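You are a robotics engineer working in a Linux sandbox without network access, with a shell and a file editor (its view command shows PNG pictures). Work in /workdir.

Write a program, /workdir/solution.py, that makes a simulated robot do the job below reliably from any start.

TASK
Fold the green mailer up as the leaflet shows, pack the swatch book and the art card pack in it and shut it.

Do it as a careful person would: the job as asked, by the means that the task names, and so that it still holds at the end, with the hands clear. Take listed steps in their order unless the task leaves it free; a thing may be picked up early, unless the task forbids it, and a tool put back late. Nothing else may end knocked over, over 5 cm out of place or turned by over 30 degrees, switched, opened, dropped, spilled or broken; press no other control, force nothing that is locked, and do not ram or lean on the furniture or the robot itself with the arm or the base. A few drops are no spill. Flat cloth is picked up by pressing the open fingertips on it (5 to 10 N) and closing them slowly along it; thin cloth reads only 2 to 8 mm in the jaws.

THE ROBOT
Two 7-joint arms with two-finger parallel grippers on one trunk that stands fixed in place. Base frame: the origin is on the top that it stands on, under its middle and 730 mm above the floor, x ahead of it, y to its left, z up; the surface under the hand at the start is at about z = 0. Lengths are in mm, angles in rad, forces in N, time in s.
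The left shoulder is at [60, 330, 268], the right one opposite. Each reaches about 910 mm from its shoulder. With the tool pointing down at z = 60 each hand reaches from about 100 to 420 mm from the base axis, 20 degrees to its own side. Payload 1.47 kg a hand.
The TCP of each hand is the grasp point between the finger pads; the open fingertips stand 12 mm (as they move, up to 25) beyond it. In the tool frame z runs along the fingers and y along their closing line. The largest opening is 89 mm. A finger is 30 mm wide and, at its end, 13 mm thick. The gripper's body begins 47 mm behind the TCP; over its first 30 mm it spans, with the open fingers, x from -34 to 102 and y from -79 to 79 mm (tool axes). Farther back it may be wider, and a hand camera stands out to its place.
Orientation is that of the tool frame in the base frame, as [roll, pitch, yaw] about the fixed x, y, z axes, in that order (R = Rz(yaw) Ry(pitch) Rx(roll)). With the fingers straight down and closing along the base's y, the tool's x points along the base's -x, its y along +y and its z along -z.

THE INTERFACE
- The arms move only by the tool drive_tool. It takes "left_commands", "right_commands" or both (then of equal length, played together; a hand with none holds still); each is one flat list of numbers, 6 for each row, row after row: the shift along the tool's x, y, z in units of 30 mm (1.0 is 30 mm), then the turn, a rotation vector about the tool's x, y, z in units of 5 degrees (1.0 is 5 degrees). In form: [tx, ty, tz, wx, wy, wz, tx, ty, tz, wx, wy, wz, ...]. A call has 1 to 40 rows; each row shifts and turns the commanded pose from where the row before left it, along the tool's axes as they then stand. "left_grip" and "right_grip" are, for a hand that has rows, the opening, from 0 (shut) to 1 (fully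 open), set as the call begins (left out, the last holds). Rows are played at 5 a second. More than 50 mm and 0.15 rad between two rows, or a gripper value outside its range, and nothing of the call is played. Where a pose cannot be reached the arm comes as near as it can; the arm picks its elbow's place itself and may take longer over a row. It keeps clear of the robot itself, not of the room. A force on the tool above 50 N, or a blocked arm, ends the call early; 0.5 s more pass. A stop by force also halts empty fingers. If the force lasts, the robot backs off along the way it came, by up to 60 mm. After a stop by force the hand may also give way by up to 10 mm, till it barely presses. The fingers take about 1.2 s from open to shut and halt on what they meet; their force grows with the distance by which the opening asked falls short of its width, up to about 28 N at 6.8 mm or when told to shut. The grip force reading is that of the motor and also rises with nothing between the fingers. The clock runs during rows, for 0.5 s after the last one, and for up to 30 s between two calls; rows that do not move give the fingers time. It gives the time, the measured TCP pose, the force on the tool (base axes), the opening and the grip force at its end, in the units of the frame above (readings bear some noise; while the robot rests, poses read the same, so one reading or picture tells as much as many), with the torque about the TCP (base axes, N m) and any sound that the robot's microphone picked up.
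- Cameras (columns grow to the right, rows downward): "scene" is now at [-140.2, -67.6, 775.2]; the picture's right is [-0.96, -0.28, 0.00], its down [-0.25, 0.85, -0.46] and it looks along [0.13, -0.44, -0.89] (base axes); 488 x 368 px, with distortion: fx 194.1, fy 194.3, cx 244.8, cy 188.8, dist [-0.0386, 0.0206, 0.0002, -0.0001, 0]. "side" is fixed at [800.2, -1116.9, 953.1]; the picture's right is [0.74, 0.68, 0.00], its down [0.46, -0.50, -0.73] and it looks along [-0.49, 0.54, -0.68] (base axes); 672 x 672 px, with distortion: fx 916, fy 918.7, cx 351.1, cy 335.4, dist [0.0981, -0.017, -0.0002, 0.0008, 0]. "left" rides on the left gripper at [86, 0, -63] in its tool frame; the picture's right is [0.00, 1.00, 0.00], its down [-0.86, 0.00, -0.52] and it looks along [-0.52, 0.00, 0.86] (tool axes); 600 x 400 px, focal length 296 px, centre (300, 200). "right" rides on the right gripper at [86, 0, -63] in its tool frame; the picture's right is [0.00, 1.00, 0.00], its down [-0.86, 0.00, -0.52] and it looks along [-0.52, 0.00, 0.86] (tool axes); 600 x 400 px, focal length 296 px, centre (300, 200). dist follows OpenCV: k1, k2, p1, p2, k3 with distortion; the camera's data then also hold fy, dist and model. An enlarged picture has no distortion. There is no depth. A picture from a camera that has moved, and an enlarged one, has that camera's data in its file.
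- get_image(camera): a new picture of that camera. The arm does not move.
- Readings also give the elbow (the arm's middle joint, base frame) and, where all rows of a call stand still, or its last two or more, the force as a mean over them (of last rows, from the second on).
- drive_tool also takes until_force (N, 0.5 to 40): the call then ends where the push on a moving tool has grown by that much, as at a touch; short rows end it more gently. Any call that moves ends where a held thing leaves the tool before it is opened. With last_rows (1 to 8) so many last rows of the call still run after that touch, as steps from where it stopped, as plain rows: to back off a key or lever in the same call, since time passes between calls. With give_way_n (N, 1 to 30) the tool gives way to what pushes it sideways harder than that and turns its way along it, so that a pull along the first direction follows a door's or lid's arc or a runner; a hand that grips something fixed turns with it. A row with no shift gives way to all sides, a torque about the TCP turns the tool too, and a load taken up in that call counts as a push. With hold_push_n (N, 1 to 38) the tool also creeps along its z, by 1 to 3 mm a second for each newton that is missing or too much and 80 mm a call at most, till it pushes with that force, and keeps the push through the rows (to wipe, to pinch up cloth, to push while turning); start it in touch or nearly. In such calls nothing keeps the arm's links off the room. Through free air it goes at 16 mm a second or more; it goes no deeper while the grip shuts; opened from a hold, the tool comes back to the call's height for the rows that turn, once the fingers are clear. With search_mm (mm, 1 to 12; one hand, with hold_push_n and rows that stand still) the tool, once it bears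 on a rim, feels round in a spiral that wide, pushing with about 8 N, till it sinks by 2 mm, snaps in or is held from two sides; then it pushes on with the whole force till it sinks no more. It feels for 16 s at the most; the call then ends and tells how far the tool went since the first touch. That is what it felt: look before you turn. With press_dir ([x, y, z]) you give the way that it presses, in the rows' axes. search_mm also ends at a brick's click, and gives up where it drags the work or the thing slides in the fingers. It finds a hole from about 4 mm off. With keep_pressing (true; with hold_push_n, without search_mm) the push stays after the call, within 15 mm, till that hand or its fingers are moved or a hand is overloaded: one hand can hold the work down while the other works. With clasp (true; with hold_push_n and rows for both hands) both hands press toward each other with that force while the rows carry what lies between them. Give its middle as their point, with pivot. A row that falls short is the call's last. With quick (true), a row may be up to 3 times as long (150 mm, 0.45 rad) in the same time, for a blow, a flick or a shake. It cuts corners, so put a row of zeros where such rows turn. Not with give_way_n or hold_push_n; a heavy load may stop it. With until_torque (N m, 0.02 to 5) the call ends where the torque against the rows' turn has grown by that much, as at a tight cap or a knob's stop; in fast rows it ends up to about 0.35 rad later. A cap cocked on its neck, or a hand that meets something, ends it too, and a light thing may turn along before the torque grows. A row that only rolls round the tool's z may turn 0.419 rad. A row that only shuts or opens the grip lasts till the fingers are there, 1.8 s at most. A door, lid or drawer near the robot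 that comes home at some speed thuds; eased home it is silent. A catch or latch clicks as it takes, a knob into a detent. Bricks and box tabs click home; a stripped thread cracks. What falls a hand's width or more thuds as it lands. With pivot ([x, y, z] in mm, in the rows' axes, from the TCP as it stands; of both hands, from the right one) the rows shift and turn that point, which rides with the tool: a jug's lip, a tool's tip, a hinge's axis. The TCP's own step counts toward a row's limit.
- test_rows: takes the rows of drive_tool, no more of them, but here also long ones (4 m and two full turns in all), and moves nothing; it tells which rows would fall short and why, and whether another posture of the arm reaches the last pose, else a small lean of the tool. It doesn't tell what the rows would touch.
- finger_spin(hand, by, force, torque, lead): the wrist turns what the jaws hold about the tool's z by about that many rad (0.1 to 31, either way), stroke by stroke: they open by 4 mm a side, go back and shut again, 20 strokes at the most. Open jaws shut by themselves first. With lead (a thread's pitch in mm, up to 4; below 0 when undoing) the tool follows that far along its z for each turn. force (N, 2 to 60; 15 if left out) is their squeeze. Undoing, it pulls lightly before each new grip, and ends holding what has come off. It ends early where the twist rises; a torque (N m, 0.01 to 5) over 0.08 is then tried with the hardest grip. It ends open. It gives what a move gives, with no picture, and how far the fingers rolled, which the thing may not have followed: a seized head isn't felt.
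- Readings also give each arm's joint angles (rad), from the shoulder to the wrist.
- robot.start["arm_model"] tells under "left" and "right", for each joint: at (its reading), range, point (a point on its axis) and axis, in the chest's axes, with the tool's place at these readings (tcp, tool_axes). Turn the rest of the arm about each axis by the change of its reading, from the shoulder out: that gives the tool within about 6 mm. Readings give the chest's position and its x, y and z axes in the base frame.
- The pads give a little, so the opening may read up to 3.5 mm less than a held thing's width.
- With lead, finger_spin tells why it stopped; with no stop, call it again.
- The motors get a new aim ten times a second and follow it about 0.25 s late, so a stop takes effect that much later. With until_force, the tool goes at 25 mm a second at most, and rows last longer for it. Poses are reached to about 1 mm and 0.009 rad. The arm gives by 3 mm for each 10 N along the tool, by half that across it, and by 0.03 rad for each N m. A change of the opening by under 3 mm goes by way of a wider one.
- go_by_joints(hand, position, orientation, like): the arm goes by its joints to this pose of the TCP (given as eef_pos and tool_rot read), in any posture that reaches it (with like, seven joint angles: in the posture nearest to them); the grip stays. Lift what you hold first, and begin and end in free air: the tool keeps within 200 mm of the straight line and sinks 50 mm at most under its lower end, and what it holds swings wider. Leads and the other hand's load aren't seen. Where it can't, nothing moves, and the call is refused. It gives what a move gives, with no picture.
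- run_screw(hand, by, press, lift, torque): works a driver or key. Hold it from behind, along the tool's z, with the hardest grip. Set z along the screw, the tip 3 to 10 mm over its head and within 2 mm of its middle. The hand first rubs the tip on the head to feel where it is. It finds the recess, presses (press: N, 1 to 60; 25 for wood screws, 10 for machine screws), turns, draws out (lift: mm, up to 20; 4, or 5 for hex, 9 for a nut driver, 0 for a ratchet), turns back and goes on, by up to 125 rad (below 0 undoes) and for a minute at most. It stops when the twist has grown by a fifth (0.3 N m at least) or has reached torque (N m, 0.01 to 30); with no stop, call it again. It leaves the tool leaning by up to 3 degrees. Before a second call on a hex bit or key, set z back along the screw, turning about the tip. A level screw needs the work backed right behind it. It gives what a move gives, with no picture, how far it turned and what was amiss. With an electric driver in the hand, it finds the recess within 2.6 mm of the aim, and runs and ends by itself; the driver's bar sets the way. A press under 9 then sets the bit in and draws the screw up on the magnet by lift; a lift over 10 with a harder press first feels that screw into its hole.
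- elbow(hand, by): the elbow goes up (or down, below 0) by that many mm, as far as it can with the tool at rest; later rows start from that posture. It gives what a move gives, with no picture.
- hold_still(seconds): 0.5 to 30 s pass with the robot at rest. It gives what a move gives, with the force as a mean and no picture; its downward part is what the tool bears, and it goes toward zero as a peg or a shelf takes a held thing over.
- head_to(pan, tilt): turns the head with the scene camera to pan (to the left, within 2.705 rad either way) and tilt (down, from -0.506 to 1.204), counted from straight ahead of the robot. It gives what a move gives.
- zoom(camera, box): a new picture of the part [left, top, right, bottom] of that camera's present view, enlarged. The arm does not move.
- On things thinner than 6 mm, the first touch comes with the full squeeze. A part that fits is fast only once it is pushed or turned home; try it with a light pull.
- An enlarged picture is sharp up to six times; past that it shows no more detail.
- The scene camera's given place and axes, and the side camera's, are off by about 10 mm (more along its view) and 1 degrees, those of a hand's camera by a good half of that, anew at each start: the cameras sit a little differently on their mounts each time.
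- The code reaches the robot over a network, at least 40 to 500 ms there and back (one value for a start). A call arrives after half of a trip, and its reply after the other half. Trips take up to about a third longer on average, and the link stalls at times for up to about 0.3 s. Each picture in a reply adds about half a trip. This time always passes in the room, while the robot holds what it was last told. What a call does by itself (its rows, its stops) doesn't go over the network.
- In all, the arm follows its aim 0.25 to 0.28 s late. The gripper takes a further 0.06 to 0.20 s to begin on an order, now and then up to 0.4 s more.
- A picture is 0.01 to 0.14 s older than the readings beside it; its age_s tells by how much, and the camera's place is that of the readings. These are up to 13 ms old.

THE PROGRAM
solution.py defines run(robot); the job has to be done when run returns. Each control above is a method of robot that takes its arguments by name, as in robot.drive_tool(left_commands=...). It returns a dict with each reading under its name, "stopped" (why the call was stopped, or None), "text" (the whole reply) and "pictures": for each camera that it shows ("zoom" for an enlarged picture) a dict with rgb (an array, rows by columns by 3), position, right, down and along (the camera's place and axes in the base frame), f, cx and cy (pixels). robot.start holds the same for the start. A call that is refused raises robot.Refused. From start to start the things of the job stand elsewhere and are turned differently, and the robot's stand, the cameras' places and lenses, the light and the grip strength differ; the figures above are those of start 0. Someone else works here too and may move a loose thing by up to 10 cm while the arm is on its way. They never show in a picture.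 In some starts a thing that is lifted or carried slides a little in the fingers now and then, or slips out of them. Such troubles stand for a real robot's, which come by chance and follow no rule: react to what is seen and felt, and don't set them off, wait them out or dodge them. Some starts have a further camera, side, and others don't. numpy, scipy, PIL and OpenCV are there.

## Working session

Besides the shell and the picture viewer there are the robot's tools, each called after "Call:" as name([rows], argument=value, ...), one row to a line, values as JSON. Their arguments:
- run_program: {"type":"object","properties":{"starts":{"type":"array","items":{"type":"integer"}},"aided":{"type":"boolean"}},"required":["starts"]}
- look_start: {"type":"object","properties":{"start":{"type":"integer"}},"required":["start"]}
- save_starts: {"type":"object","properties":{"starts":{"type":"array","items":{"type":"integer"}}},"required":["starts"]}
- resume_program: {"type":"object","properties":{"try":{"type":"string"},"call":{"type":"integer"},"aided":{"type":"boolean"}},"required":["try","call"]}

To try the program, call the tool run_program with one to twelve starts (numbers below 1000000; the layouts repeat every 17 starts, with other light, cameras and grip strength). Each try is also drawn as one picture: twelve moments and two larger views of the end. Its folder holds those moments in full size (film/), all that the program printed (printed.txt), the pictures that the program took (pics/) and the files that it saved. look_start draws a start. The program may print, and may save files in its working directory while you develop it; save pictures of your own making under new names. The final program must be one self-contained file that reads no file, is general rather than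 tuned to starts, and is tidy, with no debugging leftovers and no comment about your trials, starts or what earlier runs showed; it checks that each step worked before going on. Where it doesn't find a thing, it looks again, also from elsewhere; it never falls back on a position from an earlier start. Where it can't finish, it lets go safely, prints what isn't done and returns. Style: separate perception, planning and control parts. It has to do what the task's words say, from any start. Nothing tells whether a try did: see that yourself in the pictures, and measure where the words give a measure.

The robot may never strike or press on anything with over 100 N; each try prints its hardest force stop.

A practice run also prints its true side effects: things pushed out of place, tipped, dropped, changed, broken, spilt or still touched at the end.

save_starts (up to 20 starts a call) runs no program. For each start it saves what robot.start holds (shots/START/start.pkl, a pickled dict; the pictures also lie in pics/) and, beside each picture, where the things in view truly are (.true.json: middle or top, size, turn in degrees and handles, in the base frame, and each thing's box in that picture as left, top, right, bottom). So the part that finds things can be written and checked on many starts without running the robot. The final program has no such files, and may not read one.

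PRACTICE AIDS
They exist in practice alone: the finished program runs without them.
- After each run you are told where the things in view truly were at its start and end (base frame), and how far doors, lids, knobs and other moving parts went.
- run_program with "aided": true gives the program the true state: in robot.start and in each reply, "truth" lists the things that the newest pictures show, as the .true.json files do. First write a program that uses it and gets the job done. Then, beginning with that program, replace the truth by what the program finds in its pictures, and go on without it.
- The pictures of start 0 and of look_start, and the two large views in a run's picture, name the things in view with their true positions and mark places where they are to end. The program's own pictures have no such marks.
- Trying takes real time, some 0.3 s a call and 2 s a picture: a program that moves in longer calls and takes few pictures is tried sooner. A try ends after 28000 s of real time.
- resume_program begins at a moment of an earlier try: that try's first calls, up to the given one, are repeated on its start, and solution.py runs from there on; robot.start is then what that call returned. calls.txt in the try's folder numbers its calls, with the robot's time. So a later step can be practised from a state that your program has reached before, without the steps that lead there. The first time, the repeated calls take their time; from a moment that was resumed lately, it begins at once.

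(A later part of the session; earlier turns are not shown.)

```bash
cd /workdir; cat src/32_ways.py src/34_layout.py
```

```text
# ======================================================================================
# Planning: the ways of the hands on the mailer
# ======================================================================================
# Ways are laid out in the mailer's frame with the left hand at work and the right one
# holding, and are mirrored for the other side. Card springs back to a little over half
# of the angle that it was bent to, so each crease is bent far past the angle it is to keep.

FINGERTIP = np.array([0, 0, TIP])
CAMERA_EDGE, FAR_EDGE = FINGERTIP + 16 * X, FINGERTIP - 16 * X
FRONT_CREASE, BACK_CREASE = np.array([0, -HALF_DEPTH, 0]), np.array([0, HALF_DEPTH, 0])
WALL = -FRONT_EDGE - HALF_DEPTH


@dataclass
class Stroke:
    """One move: its way, the mm of each row, the opening set at its start and rows of rest at its end."""
    way: list
    step: float = 30
    opening: float = None
    rest: int = 0


def hand_axes(camera, toward=0, by=0):
    """Fingers down, with the camera toward one heading and the wrist leaning toward another."""
    return turn(heading(toward + 90), by) @ axes_from(-Z, heading(camera - 90))


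def rising(direction, angle):
    return direction * np.cos(np.radians(angle)) + Z * np.sin(np.radians(angle))


def backed(tool, distance):
    return moved(tool, -distance * tool[:3, 2])


def mirrored(tool, side):
    return np.diag([side, 1, 1, 1]) @ tool @ np.diag([1, side, 1, 1])


def laid_out(strokes, frame, side):
    return [replace(stroke, way=[frame @ mirrored(tool, side) for tool in stroke.way]) for stroke in strokes]


def whole_way(strokes):
    return [tool for stroke in strokes for tool in stroke.way]


def station(x, y, yaw, side):
    return flat_pose(x, side * y, 90 + side * (yaw - 90))


def pressing(point, camera, toward=0, by=0):
    return placed(hand_axes(camera, toward, by), point, FINGERTIP)


BASE_PRESS = pressing((-27, 34, CARD), 190, 180, 14)
BACK_PRESS = pressing((62, 88, CARD), 90, 90, 12)
FLAP_PRESS = pressing((-192, -14, CARD), 180, -90, 19)
RIM_PRESS = pressing((84, 0, 66), -90, -90, 10)
LID_PRESS = pressing((0, -38, 68), 0)


def wall_grip(along, height, lean):
    """A grip on the front wall from its edge, in the frame of the flat blank."""
    return placed(axes_from(turn(Z, -lean) @ Y, Z), FRONT_CREASE + (along, -height, CARD / 2), FINGERTIP)


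SWING_GRIP, HOLDING_GRIP = wall_grip(-55, 22, 5), wall_grip(-48, 24, 7)


def held(frame, angle, grip):
    """The pose of the hand that holds the front wall at this angle."""
    return frame @ panel_frame("front", {"front": angle}) @ grip


def over_wall(tool, frame):
    """The way from a grip on the front wall up into free air."""
    return [backed(tool, 48), moved(backed(tool, 85), -30 * frame[:3, 1])]


def at_front_edge(gap, height=0):
    return placed(hand_axes(90), (22, FRONT_EDGE - gap, height), CAMERA_EDGE)


def front_lift():
    """Rubs the flat front wall up by its edge, gets under it and pushes it over."""
    def pushing(offset, aside=0):
        return placed(hand_axes(90, 0, 12 * aside), FRONT_CREASE + offset + (44 + 18 * aside) * X, CAMERA_EDGE)

    rub = [placed(hand_axes(90), FRONT_CREASE + 22 * X + 50 * rising(-Y, a) + (3 * a / 38 - 3) * Z, CAMERA_EDGE)
           for a in (0, 9, 18, 28, 38)]
    under = [pushing(np.array([0, -out, up])) for out, up in
             ((68, 25), (66, 2), (54, 2), (52, 12), (49, 20), (44, 28), (37, 34))]
    arc = [pushing(38 * rising(-Y, a) + 1.5 * rising(-Y, a - 90) + 1.5 * Z, 1) for a in np.linspace(90, 150, 6)]
    clear = moved(arc[0], -25 * Y)
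    return [Stroke(rub[:1]), Stroke(rub[1:], 12), Stroke([moved(rub[-1], -18 * Y)] + under[:2]),
            Stroke(under[2:] + [pushing(np.array([0, -20, 38]), 0.5)] + arc, 12),
            Stroke(arc[::-1] + [clear, moved(clear, 70 * Z)], 20)]


def front_push(angle):
    """Pushes a front wall that stands at this angle over again."""
    def pushing(offset):
        return pressing(FRONT_CREASE + offset + (22, -16, 0), 50)

    edge = WALL * rising(-Y, angle)
    outside = pushing(edge - 9 * Y - 14 * Z)
    arc = [pushing(42 * rising(-Y, a) + 1.5 * rising(-Y, a - 90) + 1.5 * Z) for a in (90, 110, 125, 135, 150)]
    return [Stroke([moved(outside, 60 * Z), outside], opening=0), Stroke(arc, 10),
            Stroke(arc[::-1] + [pushing(np.array([0, -24, 48])), pushing(np.array([0, -28, 110]))], 20)]


def base_swing(grip):
    """For the holding hand: swings the base up about the pinned back wall, half way back, and down."""
    def swung(angle, wall):
        return held(inv(panel_frame("back", {"back": angle})), wall - angle, grip)

    up = [swung(a, 90 - a / 8) for a in range(0, 81, 10)]
    down = [swung(a, 90) for a in (30, 15, 0)] + [swung(0, a) for a in (104, 85)]
    return [Stroke(up, 15), Stroke(up[7:4:-1] + [swung(42, 85)], 20), Stroke(down, 20)]


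def off_back_wall():
    return [Stroke([moved(BACK_PRESS, shift) for shift in ((0, 0, 25), (60, 0, 50), (170, -110, 150))])]


def back_push(folds):
    """Gets behind the tuck flap, stands the lid up and pushes the back wall over.

    Gives the strokes up to the hard part, the single poses of that part, and the way out."""
    def pushing(radius, angle, drop=0, lean=0):
        aside = np.interp(angle, (35, 55, 110, 138), (-10, 20, 20, 0))
        point = BACK_CREASE + (aside, 0, 1.5 - drop) + radius * rising(Y, angle) + 2 * rising(Y, angle - 90)
        return placed(hand_axes(90, 90, lean), point, FAR_EDGE)

    edge = apply(panel_frame("tuck", folds), (0, TUCK_EDGE, 0)) - BACK_CREASE
    first = min(np.degrees(np.arctan2(edge[2], edge[1])) - 2, 78)
    behind = moved(pushing(222, first, 35), 12 * Y)
    upright_lid = [pushing(220, a, 35) for a in np.linspace(first, 85, 6)]
    slide_down = [pushing(170, 100, 0, 10), pushing(120, 110, 0, 12), pushing(70, 112, 0, 12), pushing(55, 112, 0, 12)]
    hard = [pushing(55, a, drop) for a, drop in ((152, 6), (155, 7), (157, 8), (159, 9))]
    ease = [pushing(55, a, 0, lean) for a, lean in ((140, 0), (125, 8), (110, 14), (95, 20))] + [pushing(60, 70, 0, 25)]
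    over = [pushing(120, 66, 0, 25), pushing(200, 70, 0, 15), pushing(260, 72), moved(pushing(260, 72), -150 * Y)]
    return ([Stroke([moved(behind, 80 * Z), behind], opening=0), Stroke(upright_lid + slide_down, 15),
             Stroke([pushing(55, 125, 0, 5), pushing(55, 138), pushing(55, 148, 4)], 8)],
            [Stroke(hard, 4)], [Stroke(ease, 12), Stroke(over, 20)])


def against_ear(wall, wall_angle, angle, axes, radius, height):
    """Shut fingers against the outer face of a wall's left ear."""
    name = sided(f"{wall} ear", 1)
    frame = panel_frame(name, {wall: wall_angle, name: angle})
    outward, card = -frame[:3, 2], apply(frame, PANELS[name].samples(5))
    spot = apply(frame, (EAR_CREASE + radius, np.sign(PANELS[wall].hinge[1]) * (HALF_DEPTH + height), 0))
    tool = placed(axes, spot + 45 * outward, FINGERTIP)
    for _ in range(6):
        tool = moved(tool, -outward * (block_distance(apply(inv(tool), card), hand_blocks(0)).min() - CARD / 2))
    return tool


def back_ear_push():
    way = []
    for angle in np.linspace(-42, 172, 15):
        camera, toward, by, radius, height = (np.interp(angle, (0, 80, 130), values) for values in (
            (0, -35, -52), (-8, -45, -57), (34, 33, 34), (46, 35, 31), (20, 30, 36)))
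        way.append(against_ear("back", 84, angle, hand_axes(camera, toward, by), radius, height))
    return [Stroke([moved(way[0], (35, 0, 70)), moved(way[0], (20, 0, 15)), way[0]], opening=0),
            Stroke(way[1:-3], 12), Stroke(way[-3:], 8), Stroke(way[:6:-1] + [moved(way[7], (45, 0, 50))], 20)]


def front_ear_push(wall_angle):
    way = []
    for angle in np.linspace(-15, 172, 13):
        toward, by, radius = (np.interp(angle, (0, 90, 170), values)
                              for values in ((-90, -60, -20), (8, 10, 10), (33, 33, 28)))
        way.append(against_ear("front", wall_angle, angle, hand_axes(0, toward, by), radius, 24))
    return [Stroke([moved(way[0], (10, 0, 70)), way[0]], opening=0),
            Stroke(way[1:-3], 12), Stroke(way[-3:], 8), Stroke(way[:5:-1] + [moved(way[6], (25, 0, 70))], 20)]


def astride(x, z, opening):
    """Fingers astride the left wall, with the inner fingertip at (x, z)."""
    return placed(hand_axes(-90, -90, 12), (x + opening / 2, -4, z), (0, 0, tip_length(opening)))


def side_roll():
    """Waits beside the side flap, gets under it, and then lifts it and rolls it in over the ears."""
    def ramp(angle, out=0):
        axes = turn(X, np.interp(angle, (20, 70), (0, 12))) @ hand_axes(-90, 0, np.interp(angle, (15, 45), (28, 0)))
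        return placed(axes, np.array([HALF_LENGTH + out, -4, 1.5]) + 127 * rising(X, angle), (0, 13, TIP - 26))

    curl = [Stroke([astride(x, z, gap)], 6, opening, rest) for x, z, gap, opening, rest in (
        (46, 44, 56, 56, 3), (56, 28, 42, 42, 3), (68, 20, 27, 27, 3), (75, 18, 17, 14, 4),
        (79, 18, 11, 7, 4), (80, 18, 10, 0, 4), (78, 18, 13, 13, 4), (70, 20, 30, 30, 3))]
    return ([Stroke([moved(ramp(15, 28), 70 * Z), ramp(15, 28)], opening=0)], [Stroke([ramp(16)], 12)],
            [Stroke([ramp(a) for a in np.linspace(22, 90, 8)], 12), Stroke([astride(115, 104, 0)]),
             Stroke([astride(104, 104, 60)], opening=60, rest=3),
             Stroke([astride(72, 104, 60), astride(53, 89, 60), astride(44, 67, 60)], 10),
             *curl, Stroke([backed(astride(70, 20, 30), 70)])])


def tipped(frame, side, far_side_flat):
    """The mailer tipped so that a finger fits under the edge of one side flap."""
    heel = 133 if far_side_flat else 92
    return frame @ turn_about(-side * heel * X, -side * Y, np.degrees(43 / (heel + FLAP_EDGE)))


def tuck_roll(folds):
    """Takes the tuck flap by its side and rolls it over."""
    def gripping(angle, lid):
        grip = placed(axes_from(-X, Z), (52, TUCK_CREASE + 33, CARD / 2), FINGERTIP)
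        return panel_frame("tuck", {"back": folds["back"], "lid": lid, "tuck": angle}) @ grip

    way = [gripping(a, np.interp(a, (folds["tuck"], 100), (folds["lid"], -15)))
           for a in np.linspace(folds["tuck"], 125, 7)]
    ease = [gripping(100, -10), gripping(69, -10)]
    return [Stroke([moved(way[0], (70, 0, 15))], opening=54, rest=2), Stroke(way[:1]),
            Stroke(way[:1], opening=0, rest=6), Stroke(way[1:], 12), Stroke(ease),
            Stroke(ease[-1:], opening=27, rest=4), Stroke([moved(ease[-1], 90 * X)])]


def wing_fold(folds, pinch):
    """Pushes the lid's wing round from the side; then pinches it toward the lid, to this opening."""
    def beside(before, inward, opening):
        axes = axes_from(-heading(18), -Z)
        point = (WING_CREASE - inward, LID_CREASE + 55, CARD / 2 + before)
        return panel_frame("lid", folds) @ placed(axes, point, (0, 0, tip_length(opening)))

    push = [beside(before, inward, 0) for before, inward in (
        (-32, -75), (-32, -28), (-14, -28), (6, -28), (20, -26), (30, -14), (34, 0), (32, 14), (28, 22))]
    out = [beside(before, inward, 0) for before, inward in ((34, 0), (34, -25), (30, -48))]
    squeeze = [Stroke([beside(before, inward, opening)], 6, opening, 2) for before, inward, opening in (
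        (9, 0, 44), (10, 24, 40), (7, 30, 26), (pinch / 2 - 4, 32, pinch))]
    return [Stroke([moved(push[0], 40 * Z), push[0]], opening=0), Stroke(push[1:], 10), Stroke(out),
            Stroke([beside(9, -42, 44)], opening=44, rest=4), *squeeze,
            Stroke([beside(9, 30, 44), beside(9, -50, 44)], 10, 44)]


def lid_shutting(folds):
    """Takes lid and tuck flap between the fingers, swings them down, lets the flap in and pushes the lid home."""
    def from_above(lid, before, depth, opening):
        point = (0, TUCK_CREASE - depth, CARD / 2 + before)
        frame = panel_frame("lid", {"back": np.interp(lid, (0, 20), (88, 90)), "lid": lid})
        return frame @ placed(axes_from(-Y, -Z), point, (0, 0, tip_length(opening)))

    def on_lid(lid, depth, across, opening):
        axes = axes_from(np.cross(across, X), across)
        point = apply(panel_frame("lid", {"back": 90, "lid": lid}), (0, TUCK_CREASE - depth, 0))
        return placed(axes, point, (0, opening / 2, tip_length(opening)))

    def spanning(lid, tuck, depth, down):
        now = {"back": 90, "lid": lid, "tuck": tuck}
        span = (apply(panel_frame("lid", now), (0, TUCK_CREASE - depth, 0))
                - apply(panel_frame("tuck", now), (0, TUCK_CREASE + down, 0)))
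        return on_lid(lid, depth, unit(span), norm(span)), norm(span)

    now = folds["back"] + folds["lid"] - 88
    take = [Stroke([from_above(now * share, before, depth, opening)], 6, opening, 2)
            for share, before, depth, opening in ((1, 9, 0, 44), (0.5, 11, 18, 40), (0, 13, 27, 30))]
    swing = [from_above(10, 13, 28, 30)] + [spanning(lid, 135, 37, 37)[0] for lid in np.linspace(24, 68, 5)]
    spread = [spanning(68, 120, 35, 34), spanning(68, 104, 32, 30),
              (on_lid(69, 27, rising(Y, 12), 56), 56), (on_lid(70, 25, Y, 66), 66)]
    home = [on_lid(lid, 22, rising(Y, -4), 66) for lid in (78, 84, 90, 94)]
    return [Stroke([from_above(now, 9, -45, 44)], opening=44, rest=4), *take, Stroke(swing, 8),
            *(Stroke([tool], 6, opening) for tool, opening in spread), Stroke(home, 6),
            Stroke([moved(home[-1], 14 * Z)], 3), Stroke([moved(home[-1], 80 * Z)])]


# ======================================================================================
# Planning: where the work is done, and how the things are picked up and put down
# ======================================================================================

MAIN_STATION = (235, 0, 90)
SWING_STATION = (280, -120, 90)
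EAR_STATION = (225, 25, 52)
SIDE_STATION = (214, -28, 75)
LID_STATION = (222, -30, 55)
SHUT_STATION = (235, -75, 90)
WORK_CENTRE, WORK_RADIUS = np.array([225.0, 0, 0]), 242
DRAG_SHARE, DRAG_TURN = 0.43, 0.63e-3
DRAG_SPOTS = (0, 45), (0, 0), (0, -55), (0, 120), (0, 190), (70, 45), (-70, 45), (110, 0), (-110, 0), (160, 0), (-160, 0)
PICK_OPENING = 72.0
LANE, LIFT, BOX_LIFT = 255.0, 30.0, 80.0


def level_gap(points, others):
    return ball_gap(points[None] * [1, 1, 0], 0, others * [1, 1, 0], 0)[0]


def items_gap(frame, other):
    return level_gap(apply(frame, ITEM_POINTS), apply(other, ITEM_POINTS))


def blank_station(frame):
    """Where the flat blank is to lie for its front wall to be raised; it may stay a little askew."""
    return flat_pose(218, 0, 90 + np.clip(wrap(bearing(frame[:3, 0]) - 90), -10, 10))


def misplacement(frame):
    goal = blank_station(frame)
    askew = abs(wrap(bearing(frame[:3, 0]) - bearing(goal[:3, 0])))
    return np.hypot(norm((frame - goal)[:3, 3]), 2.5 * askew) + 1.8 * askew


def is_at_station(blank):
    return norm(blank.centre - blank_station(blank.frame)[:3, 3]) < 9 and abs(blank.yaw - 90) < 22


def dragged(frame, start, stroke):
    """The poses that the blank passes as a fingertip is drawn over it: it follows by a share and turns."""
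    frames = [frame]
    for done in (0.25, 0.75):
        middle = apply(frames[-1], BLANK_MIDDLE)
        spin = DRAG_TURN * np.cross(start + done * stroke - middle, stroke / 2)[2]
        frames.append(moved(turn_about(middle, Z, spin) @ frames[-1], DRAG_SHARE * stroke / 2))
    return frames


def is_on_blank(frame, point):
    x, y, _ = apply(inv(frame), point)
    return any(abs(x) < wide and low < y < high for wide, low, high in ((200, -36, 36), (115, -88, 90), (60, -92, 250)))


def useful_drags(frame):
    """Start, stroke and poses of the drags that bring the blank nearer to its station, the best first."""
    direct = (blank_station(frame) - frame)[:3, 3] / DRAG_SHARE
    lengths = {min(norm(direct), longest) for longest in (100, 160, 230)} | {50, 100, 160}
    drags = []
    for spot, length, angle in product(DRAG_SPOTS, lengths, range(0, 360, 20)):
        stroke = length * heading(bearing(direct) + angle)
        start = apply(frame, (*spot, CARD)) - (1 - DRAG_SHARE) * stroke / 2
        frames = dragged(frame, start, stroke)
        gain = misplacement(frame) - misplacement(frames[-1])
        if gain > 0.5 and all(is_on_blank(at, start + k / 2 * stroke) for k, at in enumerate(frames)):
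            drags.append((gain, start, stroke, frames))
    return [drag[1:] for drag in sorted(drags, key=lambda drag: -drag[0])]


def drag_options(frame, things):
    """Arm, way and the blank's next pose for drags on which the blank keeps clear of things and stands."""
    def clearance(at):
        points = apply(at, BLANK_POINTS)
        return min(level_gap(points, things) - 15, 398 - points[:, 0].max(), 70 + points[:, 0].min())

    needed = min(0, clearance(frame) - 1)
    for start, stroke, frames in useful_drags(frame):
        line = np.linspace(start, start + stroke, 5) * [1, 1, 0]
        if line[:, 0].max() > 345 or norm(line, axis=1).min() < 110 or min(map(clearance, frames[1:])) < needed:
            continue
        for arm in sorted(ARM_NAME, key=lambda arm: -arm * line[2, 1]):
            reach = norm(line - shoulder(arm) * [1, 1, 0], axis=1)
            away = bearing(line[2] - shoulder(arm))
            for camera in (0, 60, -60) if 205 < reach.min() and reach.max() < 680 else ():
                first, last = (pressing(point, away + camera, away, np.interp(reach.min(), (230, 290), (15, 0)))
                               for point in (start, start + stroke))
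                yield arm, [moved(first, 70 * Z), first, last] + lifted_off(arm, last), frames[-1]


def plan_parking(blank, items):
    """The side to start the folding on, and in order the things that have to be moved, each with its spot."""
    seen = np.vstack([blank.points()] + [apply(frame, ITEM_POINTS) for frame in items.values()])
    spots = [flat_pose(LANE, side * y, 0) for side in ARM_NAME
             for y in np.arange(290, np.clip((side * seen[:, 1]).max() - 25, 366, 480), 15)]
    goal, plans = blank_station(blank.frame), []
    low_hands = [station(*SIDE_STATION, side) @ mirrored(whole_way(side_roll()[0])[-1], side) for side in ARM_NAME]
    for side in ARM_NAME:
        route = [blank.frame, goal] + [station(*place, side) for place in (SWING_STATION, SIDE_STATION)]
        swept = np.vstack([apply(frame, BLANK_POINTS) for frame in subdivided(route, 25, 0.1)])

        def is_clear(frame, lies_there=False):
            points = apply(frame, ITEM_POINTS)
            needed = min(20, level_gap(points, blank.points()) - 3) if lies_there else 20
            return (level_gap(points, swept) > needed and level_gap(points, WORK_CENTRE[None]) > WORK_RADIUS + 20
                    and all(block_distance(apply(inv(tool), points), hand_blocks(0)).min() > 7 for tool in low_hands))

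        free = [spot for spot in spots if is_clear(spot)]
        choices = {name: [frame] + free if is_clear(frame, True) else free for name, frame in items.items()}
        for first, second in (ITEMS, ITEMS[::-1]):
            for one, other in product(choices[first], choices[second]):
                moves = [(name, spot) for name, spot in ((first, one), (second, other)) if spot is not items[name]]
                if not moves or min(items_gap(one, other), items_gap(one, items[second])) > 21:
                    cost = sum(1000 + norm(spot[:3, 3] - items[name][:3, 3]) + 2 * abs(spot[1, 3]) for name, spot in moves)
                    plans.append((cost + side * blank.centre[1], side, moves))
    if not plans:
        raise Trouble("there is no room to put the things aside")
    return min(plans, key=lambda plan: plan[0])[1:]


@dataclass
class Grasp:
    """An arm, the end of the thing that its camera is on, and its lean toward the camera and across."""
    arm: int
    end: float
    lean: float
    across: float

    def holding(self, across=0):
        """The tool's pose in the frame of the thing, which lines up with the pads once it is lifted."""
        axes = turn(X, across) @ hand_axes(0, 0, self.lean)
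        return placed(axes, (0, 0, 9), (0, 0, tip_length(ITEM_SIZE[1])))

    def pick(self, frame):
        return frame @ flat_pose(0, 0, self.end) @ self.holding(self.across)


def low_approach(arm, tool):
    """The way down to a pose on the table; near the shoulder the arm only reaches it from low outside."""
    outside = drawn_out(arm, tool, 262)
    return [moved(outside, 110 * Z), moved(outside, 38 * Z), moved(tool, LIFT * Z), tool]


def carrying_way(pick, put, into_box):
    """From one place on the table to another: low, and along the lane that runs before the robot."""
    first, last = pick[:3, 3] + LIFT * Z, put[:3, 3] + (BOX_LIFT if into_box else LIFT) * Z
    toward = np.sign(last[1] - first[1])
    corners = [first] + ([np.array([LANE, first[1], first[2]])] if first[0] < LANE - 40 else [])
    if into_box and abs(last[1] - first[1]) > 260:
        corners += [np.array([LANE, last[1] - toward * away, height]) for away, height in ((230, first[2]), (130, last[2]))]
    elif into_box:
        corners = [first] + [np.array([*corner[:2], last[2]]) for corner in corners]
    corners.append(last)
    travelled = np.cumsum([0] + [norm(b - a) for a, b in zip(corners, corners[1:])])
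    spin = difference(pick, put)[1] / max(travelled[-1], 1e-6)
    return [pose(pick[:3, :3] @ Rotation.from_rotvec(spin * done).as_matrix(), corner)
            for done, corner in zip(travelled, corners)]


def way_off(arm, put, in_box):
    return [moved(put, 14 * Z), moved(put, 100 * Z)] if in_box else low_approach(arm, put)[2::-1]


def place_in_box(frame, side):
    return frame @ pose(turn(Z, -90), (34 * side, 3.5, CARD))


def grasps(leans):
    options = [Grasp(*option) for option in product(ARM_NAME, (0, 180), leans, (0, 10, -10))]
    return sorted(options, key=lambda grasp: abs(grasp.lean - leans[0]) + 2 * abs(grasp.across))


def plan_carrying(frame, goals, into_box, others, quality_of, spoilt):
    """The grasp on a thing and the goal for it that leave the arm most room; spoilt grasps come last."""
    best = (-np.inf, None, None)
    for rank, grasp in enumerate(grasps((8, 0, 16) if into_box else (0, 12, -12, 22))):
        arm, pick = grasp.arm, grasp.pick(frame)
        if best[0] > AMPLE - 12 - 0.4 * rank:
            break
        if min(block_distance(apply(inv(tool), others), hand_blocks(PICK_OPENING)).min()
               for tool in low_approach(arm, pick)) < 2:
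            continue
        for goal in goals:
            put = goal @ grasp.holding()
            way = low_approach(arm, pick) + carrying_way(pick, put, into_box) + [put] + way_off(arm, put, into_box)
            handicap = 0.2 * rank + 15 * (grasp in spoilt)
            quality = quality_of(arm, way, best[0] + handicap) - handicap
            if quality > best[0]:
                best = (quality, grasp, goal)
    if best[0] < -25:
        raise Trouble("neither hand can carry it")
    return best[1:]
```

```bash
cd /workdir; cat src/40_body.py src/42_sight.py src/44_hands.py
```

```text
# ======================================================================================
# Control: the robot's body
# ======================================================================================

HEAD_TILT = 1.1


class Body:
    """The robot's controls in terms of poses, and its cameras in terms of views."""

    def __init__(self, robot):
        self.robot, self.reading = robot, robot.start
        self.aim = {arm: self.tool(arm) for arm in ARM_NAME}
        self.mounts = {camera: np.zeros(6) for camera in ("scene", *ARM_NAME.values())}
        self.last_look, self.head_pan = {}, None
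        self.clicks = 0

    def call(self, control, **arguments):
        try:
            reply = getattr(self.robot, control)(**arguments)
        except self.robot.Refused as refusal:
            raise Trouble(f"{control} was refused: {refusal}") from None
        if "left_eef_pos" in reply:
            self.reading = reply
        self.clicks += sum(line.count("click") for line in reply["text"].splitlines() if line.startswith("heard"))
        return reply

    def read(self, arm, name):
        return np.array(self.reading[f"{ARM_NAME[arm]}_{name}"], float)

    def tool(self, arm):
        return pose(Rotation.from_euler("xyz", self.read(arm, "tool_rot")).as_matrix(), self.read(arm, "eef_pos"))

    def joints(self, arm):
        return self.read(arm, "joint angles")

    def force(self, arm):
        return self.read(arm, "ft_force")

    def opening(self, arm):
        return float(np.clip(self.read(arm, "width"), 0, FULL_OPENING))

    def rows(self, poses):
        steps = [difference(a, b) for a, b in zip(poses, poses[1:])]
        return [float(n) for a, (shift, spin) in zip(poses, steps)
                for n in (*(shift @ a[:3, :3] / 30), *(np.degrees(spin) / 5))]

    def move(self, arm, way, step=30, opening=None, rest=0, loaded=False, **options):
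        """Drives along a way, then rests for some rows. Tells whether a touch that was asked for ended it.

        A pose out of reach is passed over. A load that leaves the fingers ends the move if `loaded`."""
        way = [way] if isinstance(way, np.ndarray) else list(way)
        name = ARM_NAME[arm]
        if opening is not None:
            options[f"{name}_grip"] = float(np.clip(opening / FULL_OPENING, 0, 1))
        ahead = subdivided([self.aim[arm]] + way, step, 0.12)[1:] + way[-1:] * rest
        for _ in range(6 + len(ahead) // 40):
            part, ahead = ahead[:40], ahead[40:]
            reply = self.call("drive_tool", **{f"{name}_commands": self.rows([self.aim[arm]] + part)}, **options)
            stopped = reply["stopped"] or ""
            if stopped or "short" in reply["text"]:
                done = self.resume_from_stop(arm, part, bool(stopped))
                if "as was asked" in stopped:
                    return True
                if stopped and (loaded or "left the tool" not in stopped):
                    raise Trouble(stopped)
                ahead = part[done + (not stopped):] + ahead
                if ahead:
                    ahead[:1] = subdivided([self.aim[arm], ahead[0]], step, 0.12)[1:]
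                elif apart(self.aim[arm], way[-1]) > 10:
                    raise Trouble(f"the {name} hand fell short")
            else:
                self.aim[arm] = part[-1]
            if not ahead:
                return False
        raise Trouble(f"the {name} hand was stopped again and again")

    def resume_from_stop(self, arm, part, both):
        """After a stop the commanded pose is the measured one. Tells which row had been reached."""
        for each in ARM_NAME if both else [arm]:
            self.aim[each] = self.tool(each)
        return int(np.argmin([apart(self.aim[arm], row) for row in part]))

    def shift(self, arm, by, **options):
        return self.move(arm, moved(self.aim[arm], by), **options)

    def touch(self, arm, by, force):
        return self.shift(arm, by, step=3, until_force=force)

    def grip(self, arm, opening):
        rest = 2 + int(abs(self.opening(arm) - opening) / 14)
        self.move(arm, self.aim[arm], opening=opening, rest=rest)

    def swing(self, arm, target, joints):
        """Goes to a pose by the joints. Tells whether the arm found a way."""
        try:
            reply = self.call("go_by_joints", hand=ARM_NAME[arm], position=target[:3, 3].tolist(), like=joints.tolist(),
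                              orientation=Rotation.from_matrix(target[:3, :3]).as_euler("xyz").tolist())
        except Trouble:
            return False
        self.aim[arm] = self.tool(arm) if reply["stopped"] else target
        if reply["stopped"]:
            raise Trouble(reply["stopped"])
        return True

    def balls(self, arm):
        return all_balls(arm, self.joints(arm), self.opening(arm))

    def view(self, camera, picture):
        centres, radii, blocks = [], [], []
        for arm in ARM_NAME:
            arm_centres, arm_radii = arm_balls(arm, self.joints(arm)[None])
            shown = len(arm_radii) - 6 * (camera == ARM_NAME[arm])
            centres += list(arm_centres[0, :shown])
            radii += list(arm_radii[:shown])
            blocks += [apply(self.tool(arm), block_corners(block + np.tile([-2, 2], 3)))
                       for block in hand_blocks(self.opening(arm))]
        for a, b, radius in MAST + [column(1), column(-1)]:
            line = np.linspace(a, b, int(1.5 * norm(b - a) / radius) + 2)
            centres += list(line)
            radii += [radius] * len(line)
        return View(camera, picture, self.mounts, (centres, radii), blocks)

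    def carrier(self, camera):
        """The pose of what a camera rides on, the head aside."""
        return next((self.tool(arm) for arm, name in ARM_NAME.items() if name == camera), np.eye(4))

    def look(self, camera):
        view = self.view(camera, self.call("get_image", camera=camera)["pictures"][camera])
        self.last_look[camera] = view, self.carrier(camera)
        return view

    def turn_head(self, pan):
        if pan != self.head_pan:
            self.call("head_to", pan=pan, tilt=HEAD_TILT)
            self.head_pan = pan
            self.last_look.pop("scene", None)

    def zoom(self, camera, point, radius):
        """An enlarged picture of the space round a point."""
        if camera not in self.last_look:
            self.look(camera)
        whole, carrier = self.last_look[camera]
        point = apply(carrier @ inv(self.carrier(camera)), point)
        size = np.array(whole.shape[::-1])
        half = np.minimum(size / size[1] * whole.focal * radius / max(whole.local(point)[2], 1), size / 2)
        middle = np.clip(whole.project(point), half, size - half)
        box = [int(n) for n in (*(middle - half), *(middle + half))]
        return self.view(camera, self.call("zoom", camera=camera, box=box)["pictures"]["zoom"])


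# ======================================================================================
# Control: looking
# ======================================================================================

NOWHERE = np.array([[-9e3, 0, 0]])


class Sight:
    """Takes the pictures and keeps what is known of the mailer and the things."""

    def __init__(self, body):
        self.body = body
        self.mailer, self.items, self.packed = None, {}, {}
        self.changed = set()

    def item_points(self, but=None):
        return np.vstack([NOWHERE] + [apply(frame, ITEM_POINTS) for name, frame in self.items.items() if name != but])

    def obstacles(self, but=None):
        """Points on all that lies on the table."""
        return np.vstack([self.item_points(but), self.mailer.points() if self.mailer else NOWHERE])

    def expect(self, folds, frame=None):
        self.mailer = Mailer(self.mailer.frame if frame is None else frame, {**self.mailer.folds, **folds})
        self.changed |= set(folds)

    def mailer_views(self):
        """Enlarged pictures of the mailer from the head and from the hands that wait above it."""
        body, points = self.body, self.mailer.points()
        middle = (points.min(0) + points.max(0)) / 2
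        radius = norm(points - middle, axis=1).max()
        body.turn_head(0.0 if abs(middle[1]) < 230 else 0.9 * np.sign(middle[1]))
        cameras = [name for arm, name in ARM_NAME.items() if body.tool(arm)[2, 3] > 300]
        return [body.zoom(camera, middle, 0.9 * radius + 25) for camera in ["scene"] + cameras]


# ======================================================================================
# Control: the hands
# ======================================================================================

class Hands:
    """Takes the hands to their work and back, and presses and holds with them."""

    def __init__(self, body, obstacles):
        self.body, self.obstacles = body, obstacles
        self.holder, self.grip, self.place, self.wall = None, None, None, None

    def room(self, arm, way):
        """There is room to the side where the arm stands already or where its work lies."""
        centres, radii = self.body.balls(arm)
        farthest = max(abs(tool[1, 3]) for tool in way)
        width = max(465, (np.abs(centres[:, 1]) + radii).max() + 15, farthest + 150 if farthest > 370 else 0)
        other = self.body.balls(-arm)
        if self.is_crossing(arm, way):
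            other = all_balls(-arm, stand_back(-arm)[1], self.body.opening(-arm))
        return Room(*other, self.obstacles(), width, self.body.opening(arm))

    def is_crossing(self, arm, way):
        """Whether the other arm is perched and will have to stand back for this way."""
        return min(arm * tool[1, 3] for tool in way) < -90 and self.is_at(-arm, perch(-arm))

    def transfer(self, arm, way, barred=()):
        height = max(130, way[0][2, 3] + 15) if len(way) > 1 else 0
        return plan_transfer(arm, self.body.joints(arm), self.body.aim[arm], way, self.room(arm, way), height, barred)

    def quality(self, arm, way, to_beat):
        """The margin on a way and, unless that is too small already, on getting there."""
        margin = min(way_quality(arm, way, self.room(arm, way)), AMPLE)
        return min(margin, self.transfer(arm, way).margin + 12) if margin > max(to_beat, -30) else margin

    def best_way(self, options):
        """Of options that begin with arm and way, the first that leaves enough room, or else the roomiest."""
        best = (-np.inf, None)
        for rank, option in enumerate(options):
            quality = self.quality(*option[:2], best[0] + 3)
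            if quality > best[0] + 3:
                best = (quality, option)
            if best[0] > AMPLE - 12 - 0.1 * rank:
                break
        if best[0] < -10:
            raise Trouble("neither hand has room")
        return best[1]

    def enter(self, arm, way, opening=None):
        """Goes to the first pose of a way, in a posture that suits the whole of it."""
        body, barred = self.body, []
        for _ in range(5):
            if self.is_crossing(arm, way) or barred and self.is_at(-arm, perch(-arm)):
                body.swing(-arm, *stand_back(-arm))
            transfer = self.transfer(arm, way, barred)
            if transfer.margin < 0 and len(way) > 1 and not self.is_at(arm, perch(arm)):
                self.perch(arm)
            elif transfer.margin < -28:
                break
            elif self.make_transfer(arm, transfer, opening):
                return
            else:
                barred.append(transfer.entry[0])
        raise Trouble(f"the {ARM_NAME[arm]} arm has no clear way")

    def make_transfer(self, arm, transfer, opening):
        """Tells whether the arm found its way."""
        if transfer.exit:
            self.body.move(arm, transfer.exit)
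        if not self.body.swing(arm, transfer.entry[0], transfer.joints):
            return False
        if opening is not None or apart(transfer.entry[0], transfer.entry[-1]) > 1:
            self.body.move(arm, transfer.entry[1:], opening=opening)
        return True

    def is_at(self, arm, tool):
        return apart(self.body.aim[arm], tool) < 10

    def perch(self, arm):
        if not self.is_at(arm, perch(arm)):
            self.enter(arm, [perch(arm)])

    def play(self, arm, strokes):
        for stroke in strokes:
            self.body.move(arm, stroke.way, stroke.step, stroke.opening, stroke.rest)

    def work(self, arm, strokes):
        self.enter(arm, whole_way(strokes), strokes[0].opening)
        self.play(arm, strokes)

    def land(self, arm, tool, force=3, depth=10):
        """Lowers shut fingers onto what should be at a pose. Tells whether they met something."""
        self.body.move(arm, moved(tool, 12 * Z), opening=0, rest=2 + int(self.body.opening(arm) / 14))
        return self.body.touch(arm, -(12 + depth) * Z, force)

    def press(self, arm, tool, force):
        """Presses down at a pose without pulling sideways."""
        body = self.body
        if not self.land(arm, tool, 5):
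            raise Trouble("there was nothing to press on")
        inward = unit((shoulder(arm) - tool[:3, 3]) * [1, 1, 0])
        body.shift(arm, force * (0.08 * inward - 0.16 * Z), step=4)
        for _ in range(8):
            felt = body.force(arm)
            if felt[2] > 0.85 * force:
                return
            body.shift(arm, [*(0.25 * felt[:2]), -np.clip(0.16 * (force - felt[2]), 1, 2.2)], step=4)
        raise Trouble("what was to be pressed gave way")

    def bear_down(self, arm, force, rounds):
        """Goes down in short steps till the push has reached a force."""
        for _ in range(rounds):
            missing = force - self.body.force(arm)[2]
            if missing < 1:
                return
            self.body.shift(arm, -np.clip(missing / 3.5, 1.5, 4) * Z, step=2)

    def lift_off(self, arm, height=80):
        self.body.move(arm, lifted_off(arm, self.body.tool(arm), height), 20)

    def withdraw(self, arm):
        """Lets go of what the fingers may pinch and backs out along them."""
        body = self.body
        if arm == self.holder:
            self.holder = None
        if body.opening(arm) > 1.5:
            body.grip(arm, max(44, body.opening(arm) + 10))
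        tool = body.tool(arm)
        with suppress(Trouble):
            body.move(arm, [raised(backed(tool, 30), tool[2, 3]), drawn_out(arm, raised(backed(tool, 75), 100), 270)], 12)

    def take_wall(self, arm, mailer, grip, stations):
        """Grips the front wall, in a posture from which the arm can carry the mailer to these places."""
        grip, wall = mirrored(grip, -arm), np.clip(mailer.folds["front"] + 9, 75, 88)
        tool = held(mailer.frame, wall, grip)
        way = over_wall(tool, mailer.frame)[::-1] + [tool]
        self.enter(arm, way + stations, 50)
        self.body.move(arm, way, opening=50)
        self.holder, self.grip, self.place, self.wall = arm, grip, mailer.frame, wall
        self.body.grip(arm, 0)
        self.check_hold()

    def check_hold(self):
        if not CARD / 2 < self.body.opening(self.holder) < 3 * CARD:
            raise Trouble("the front wall is not between the fingers")

    def learn_hold(self, frame):
        """Takes over where the held mailer is seen to be, as it may have slid in the fingers."""
        self.check_hold()
        self.place, self.grip = frame, inv(held(frame, self.wall, np.eye(4))) @ self.body.aim[self.holder]

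    def carry(self, frame, wall=88):
        self.body.move(self.holder, held(frame, wall, self.grip), 15)
        self.place, self.wall = frame, wall
        self.check_hold()

    def leave_wall(self):
        arm, self.holder = self.holder, None
        self.body.grip(arm, 44)
        self.body.move(arm, over_wall(self.body.aim[arm], self.place))
```

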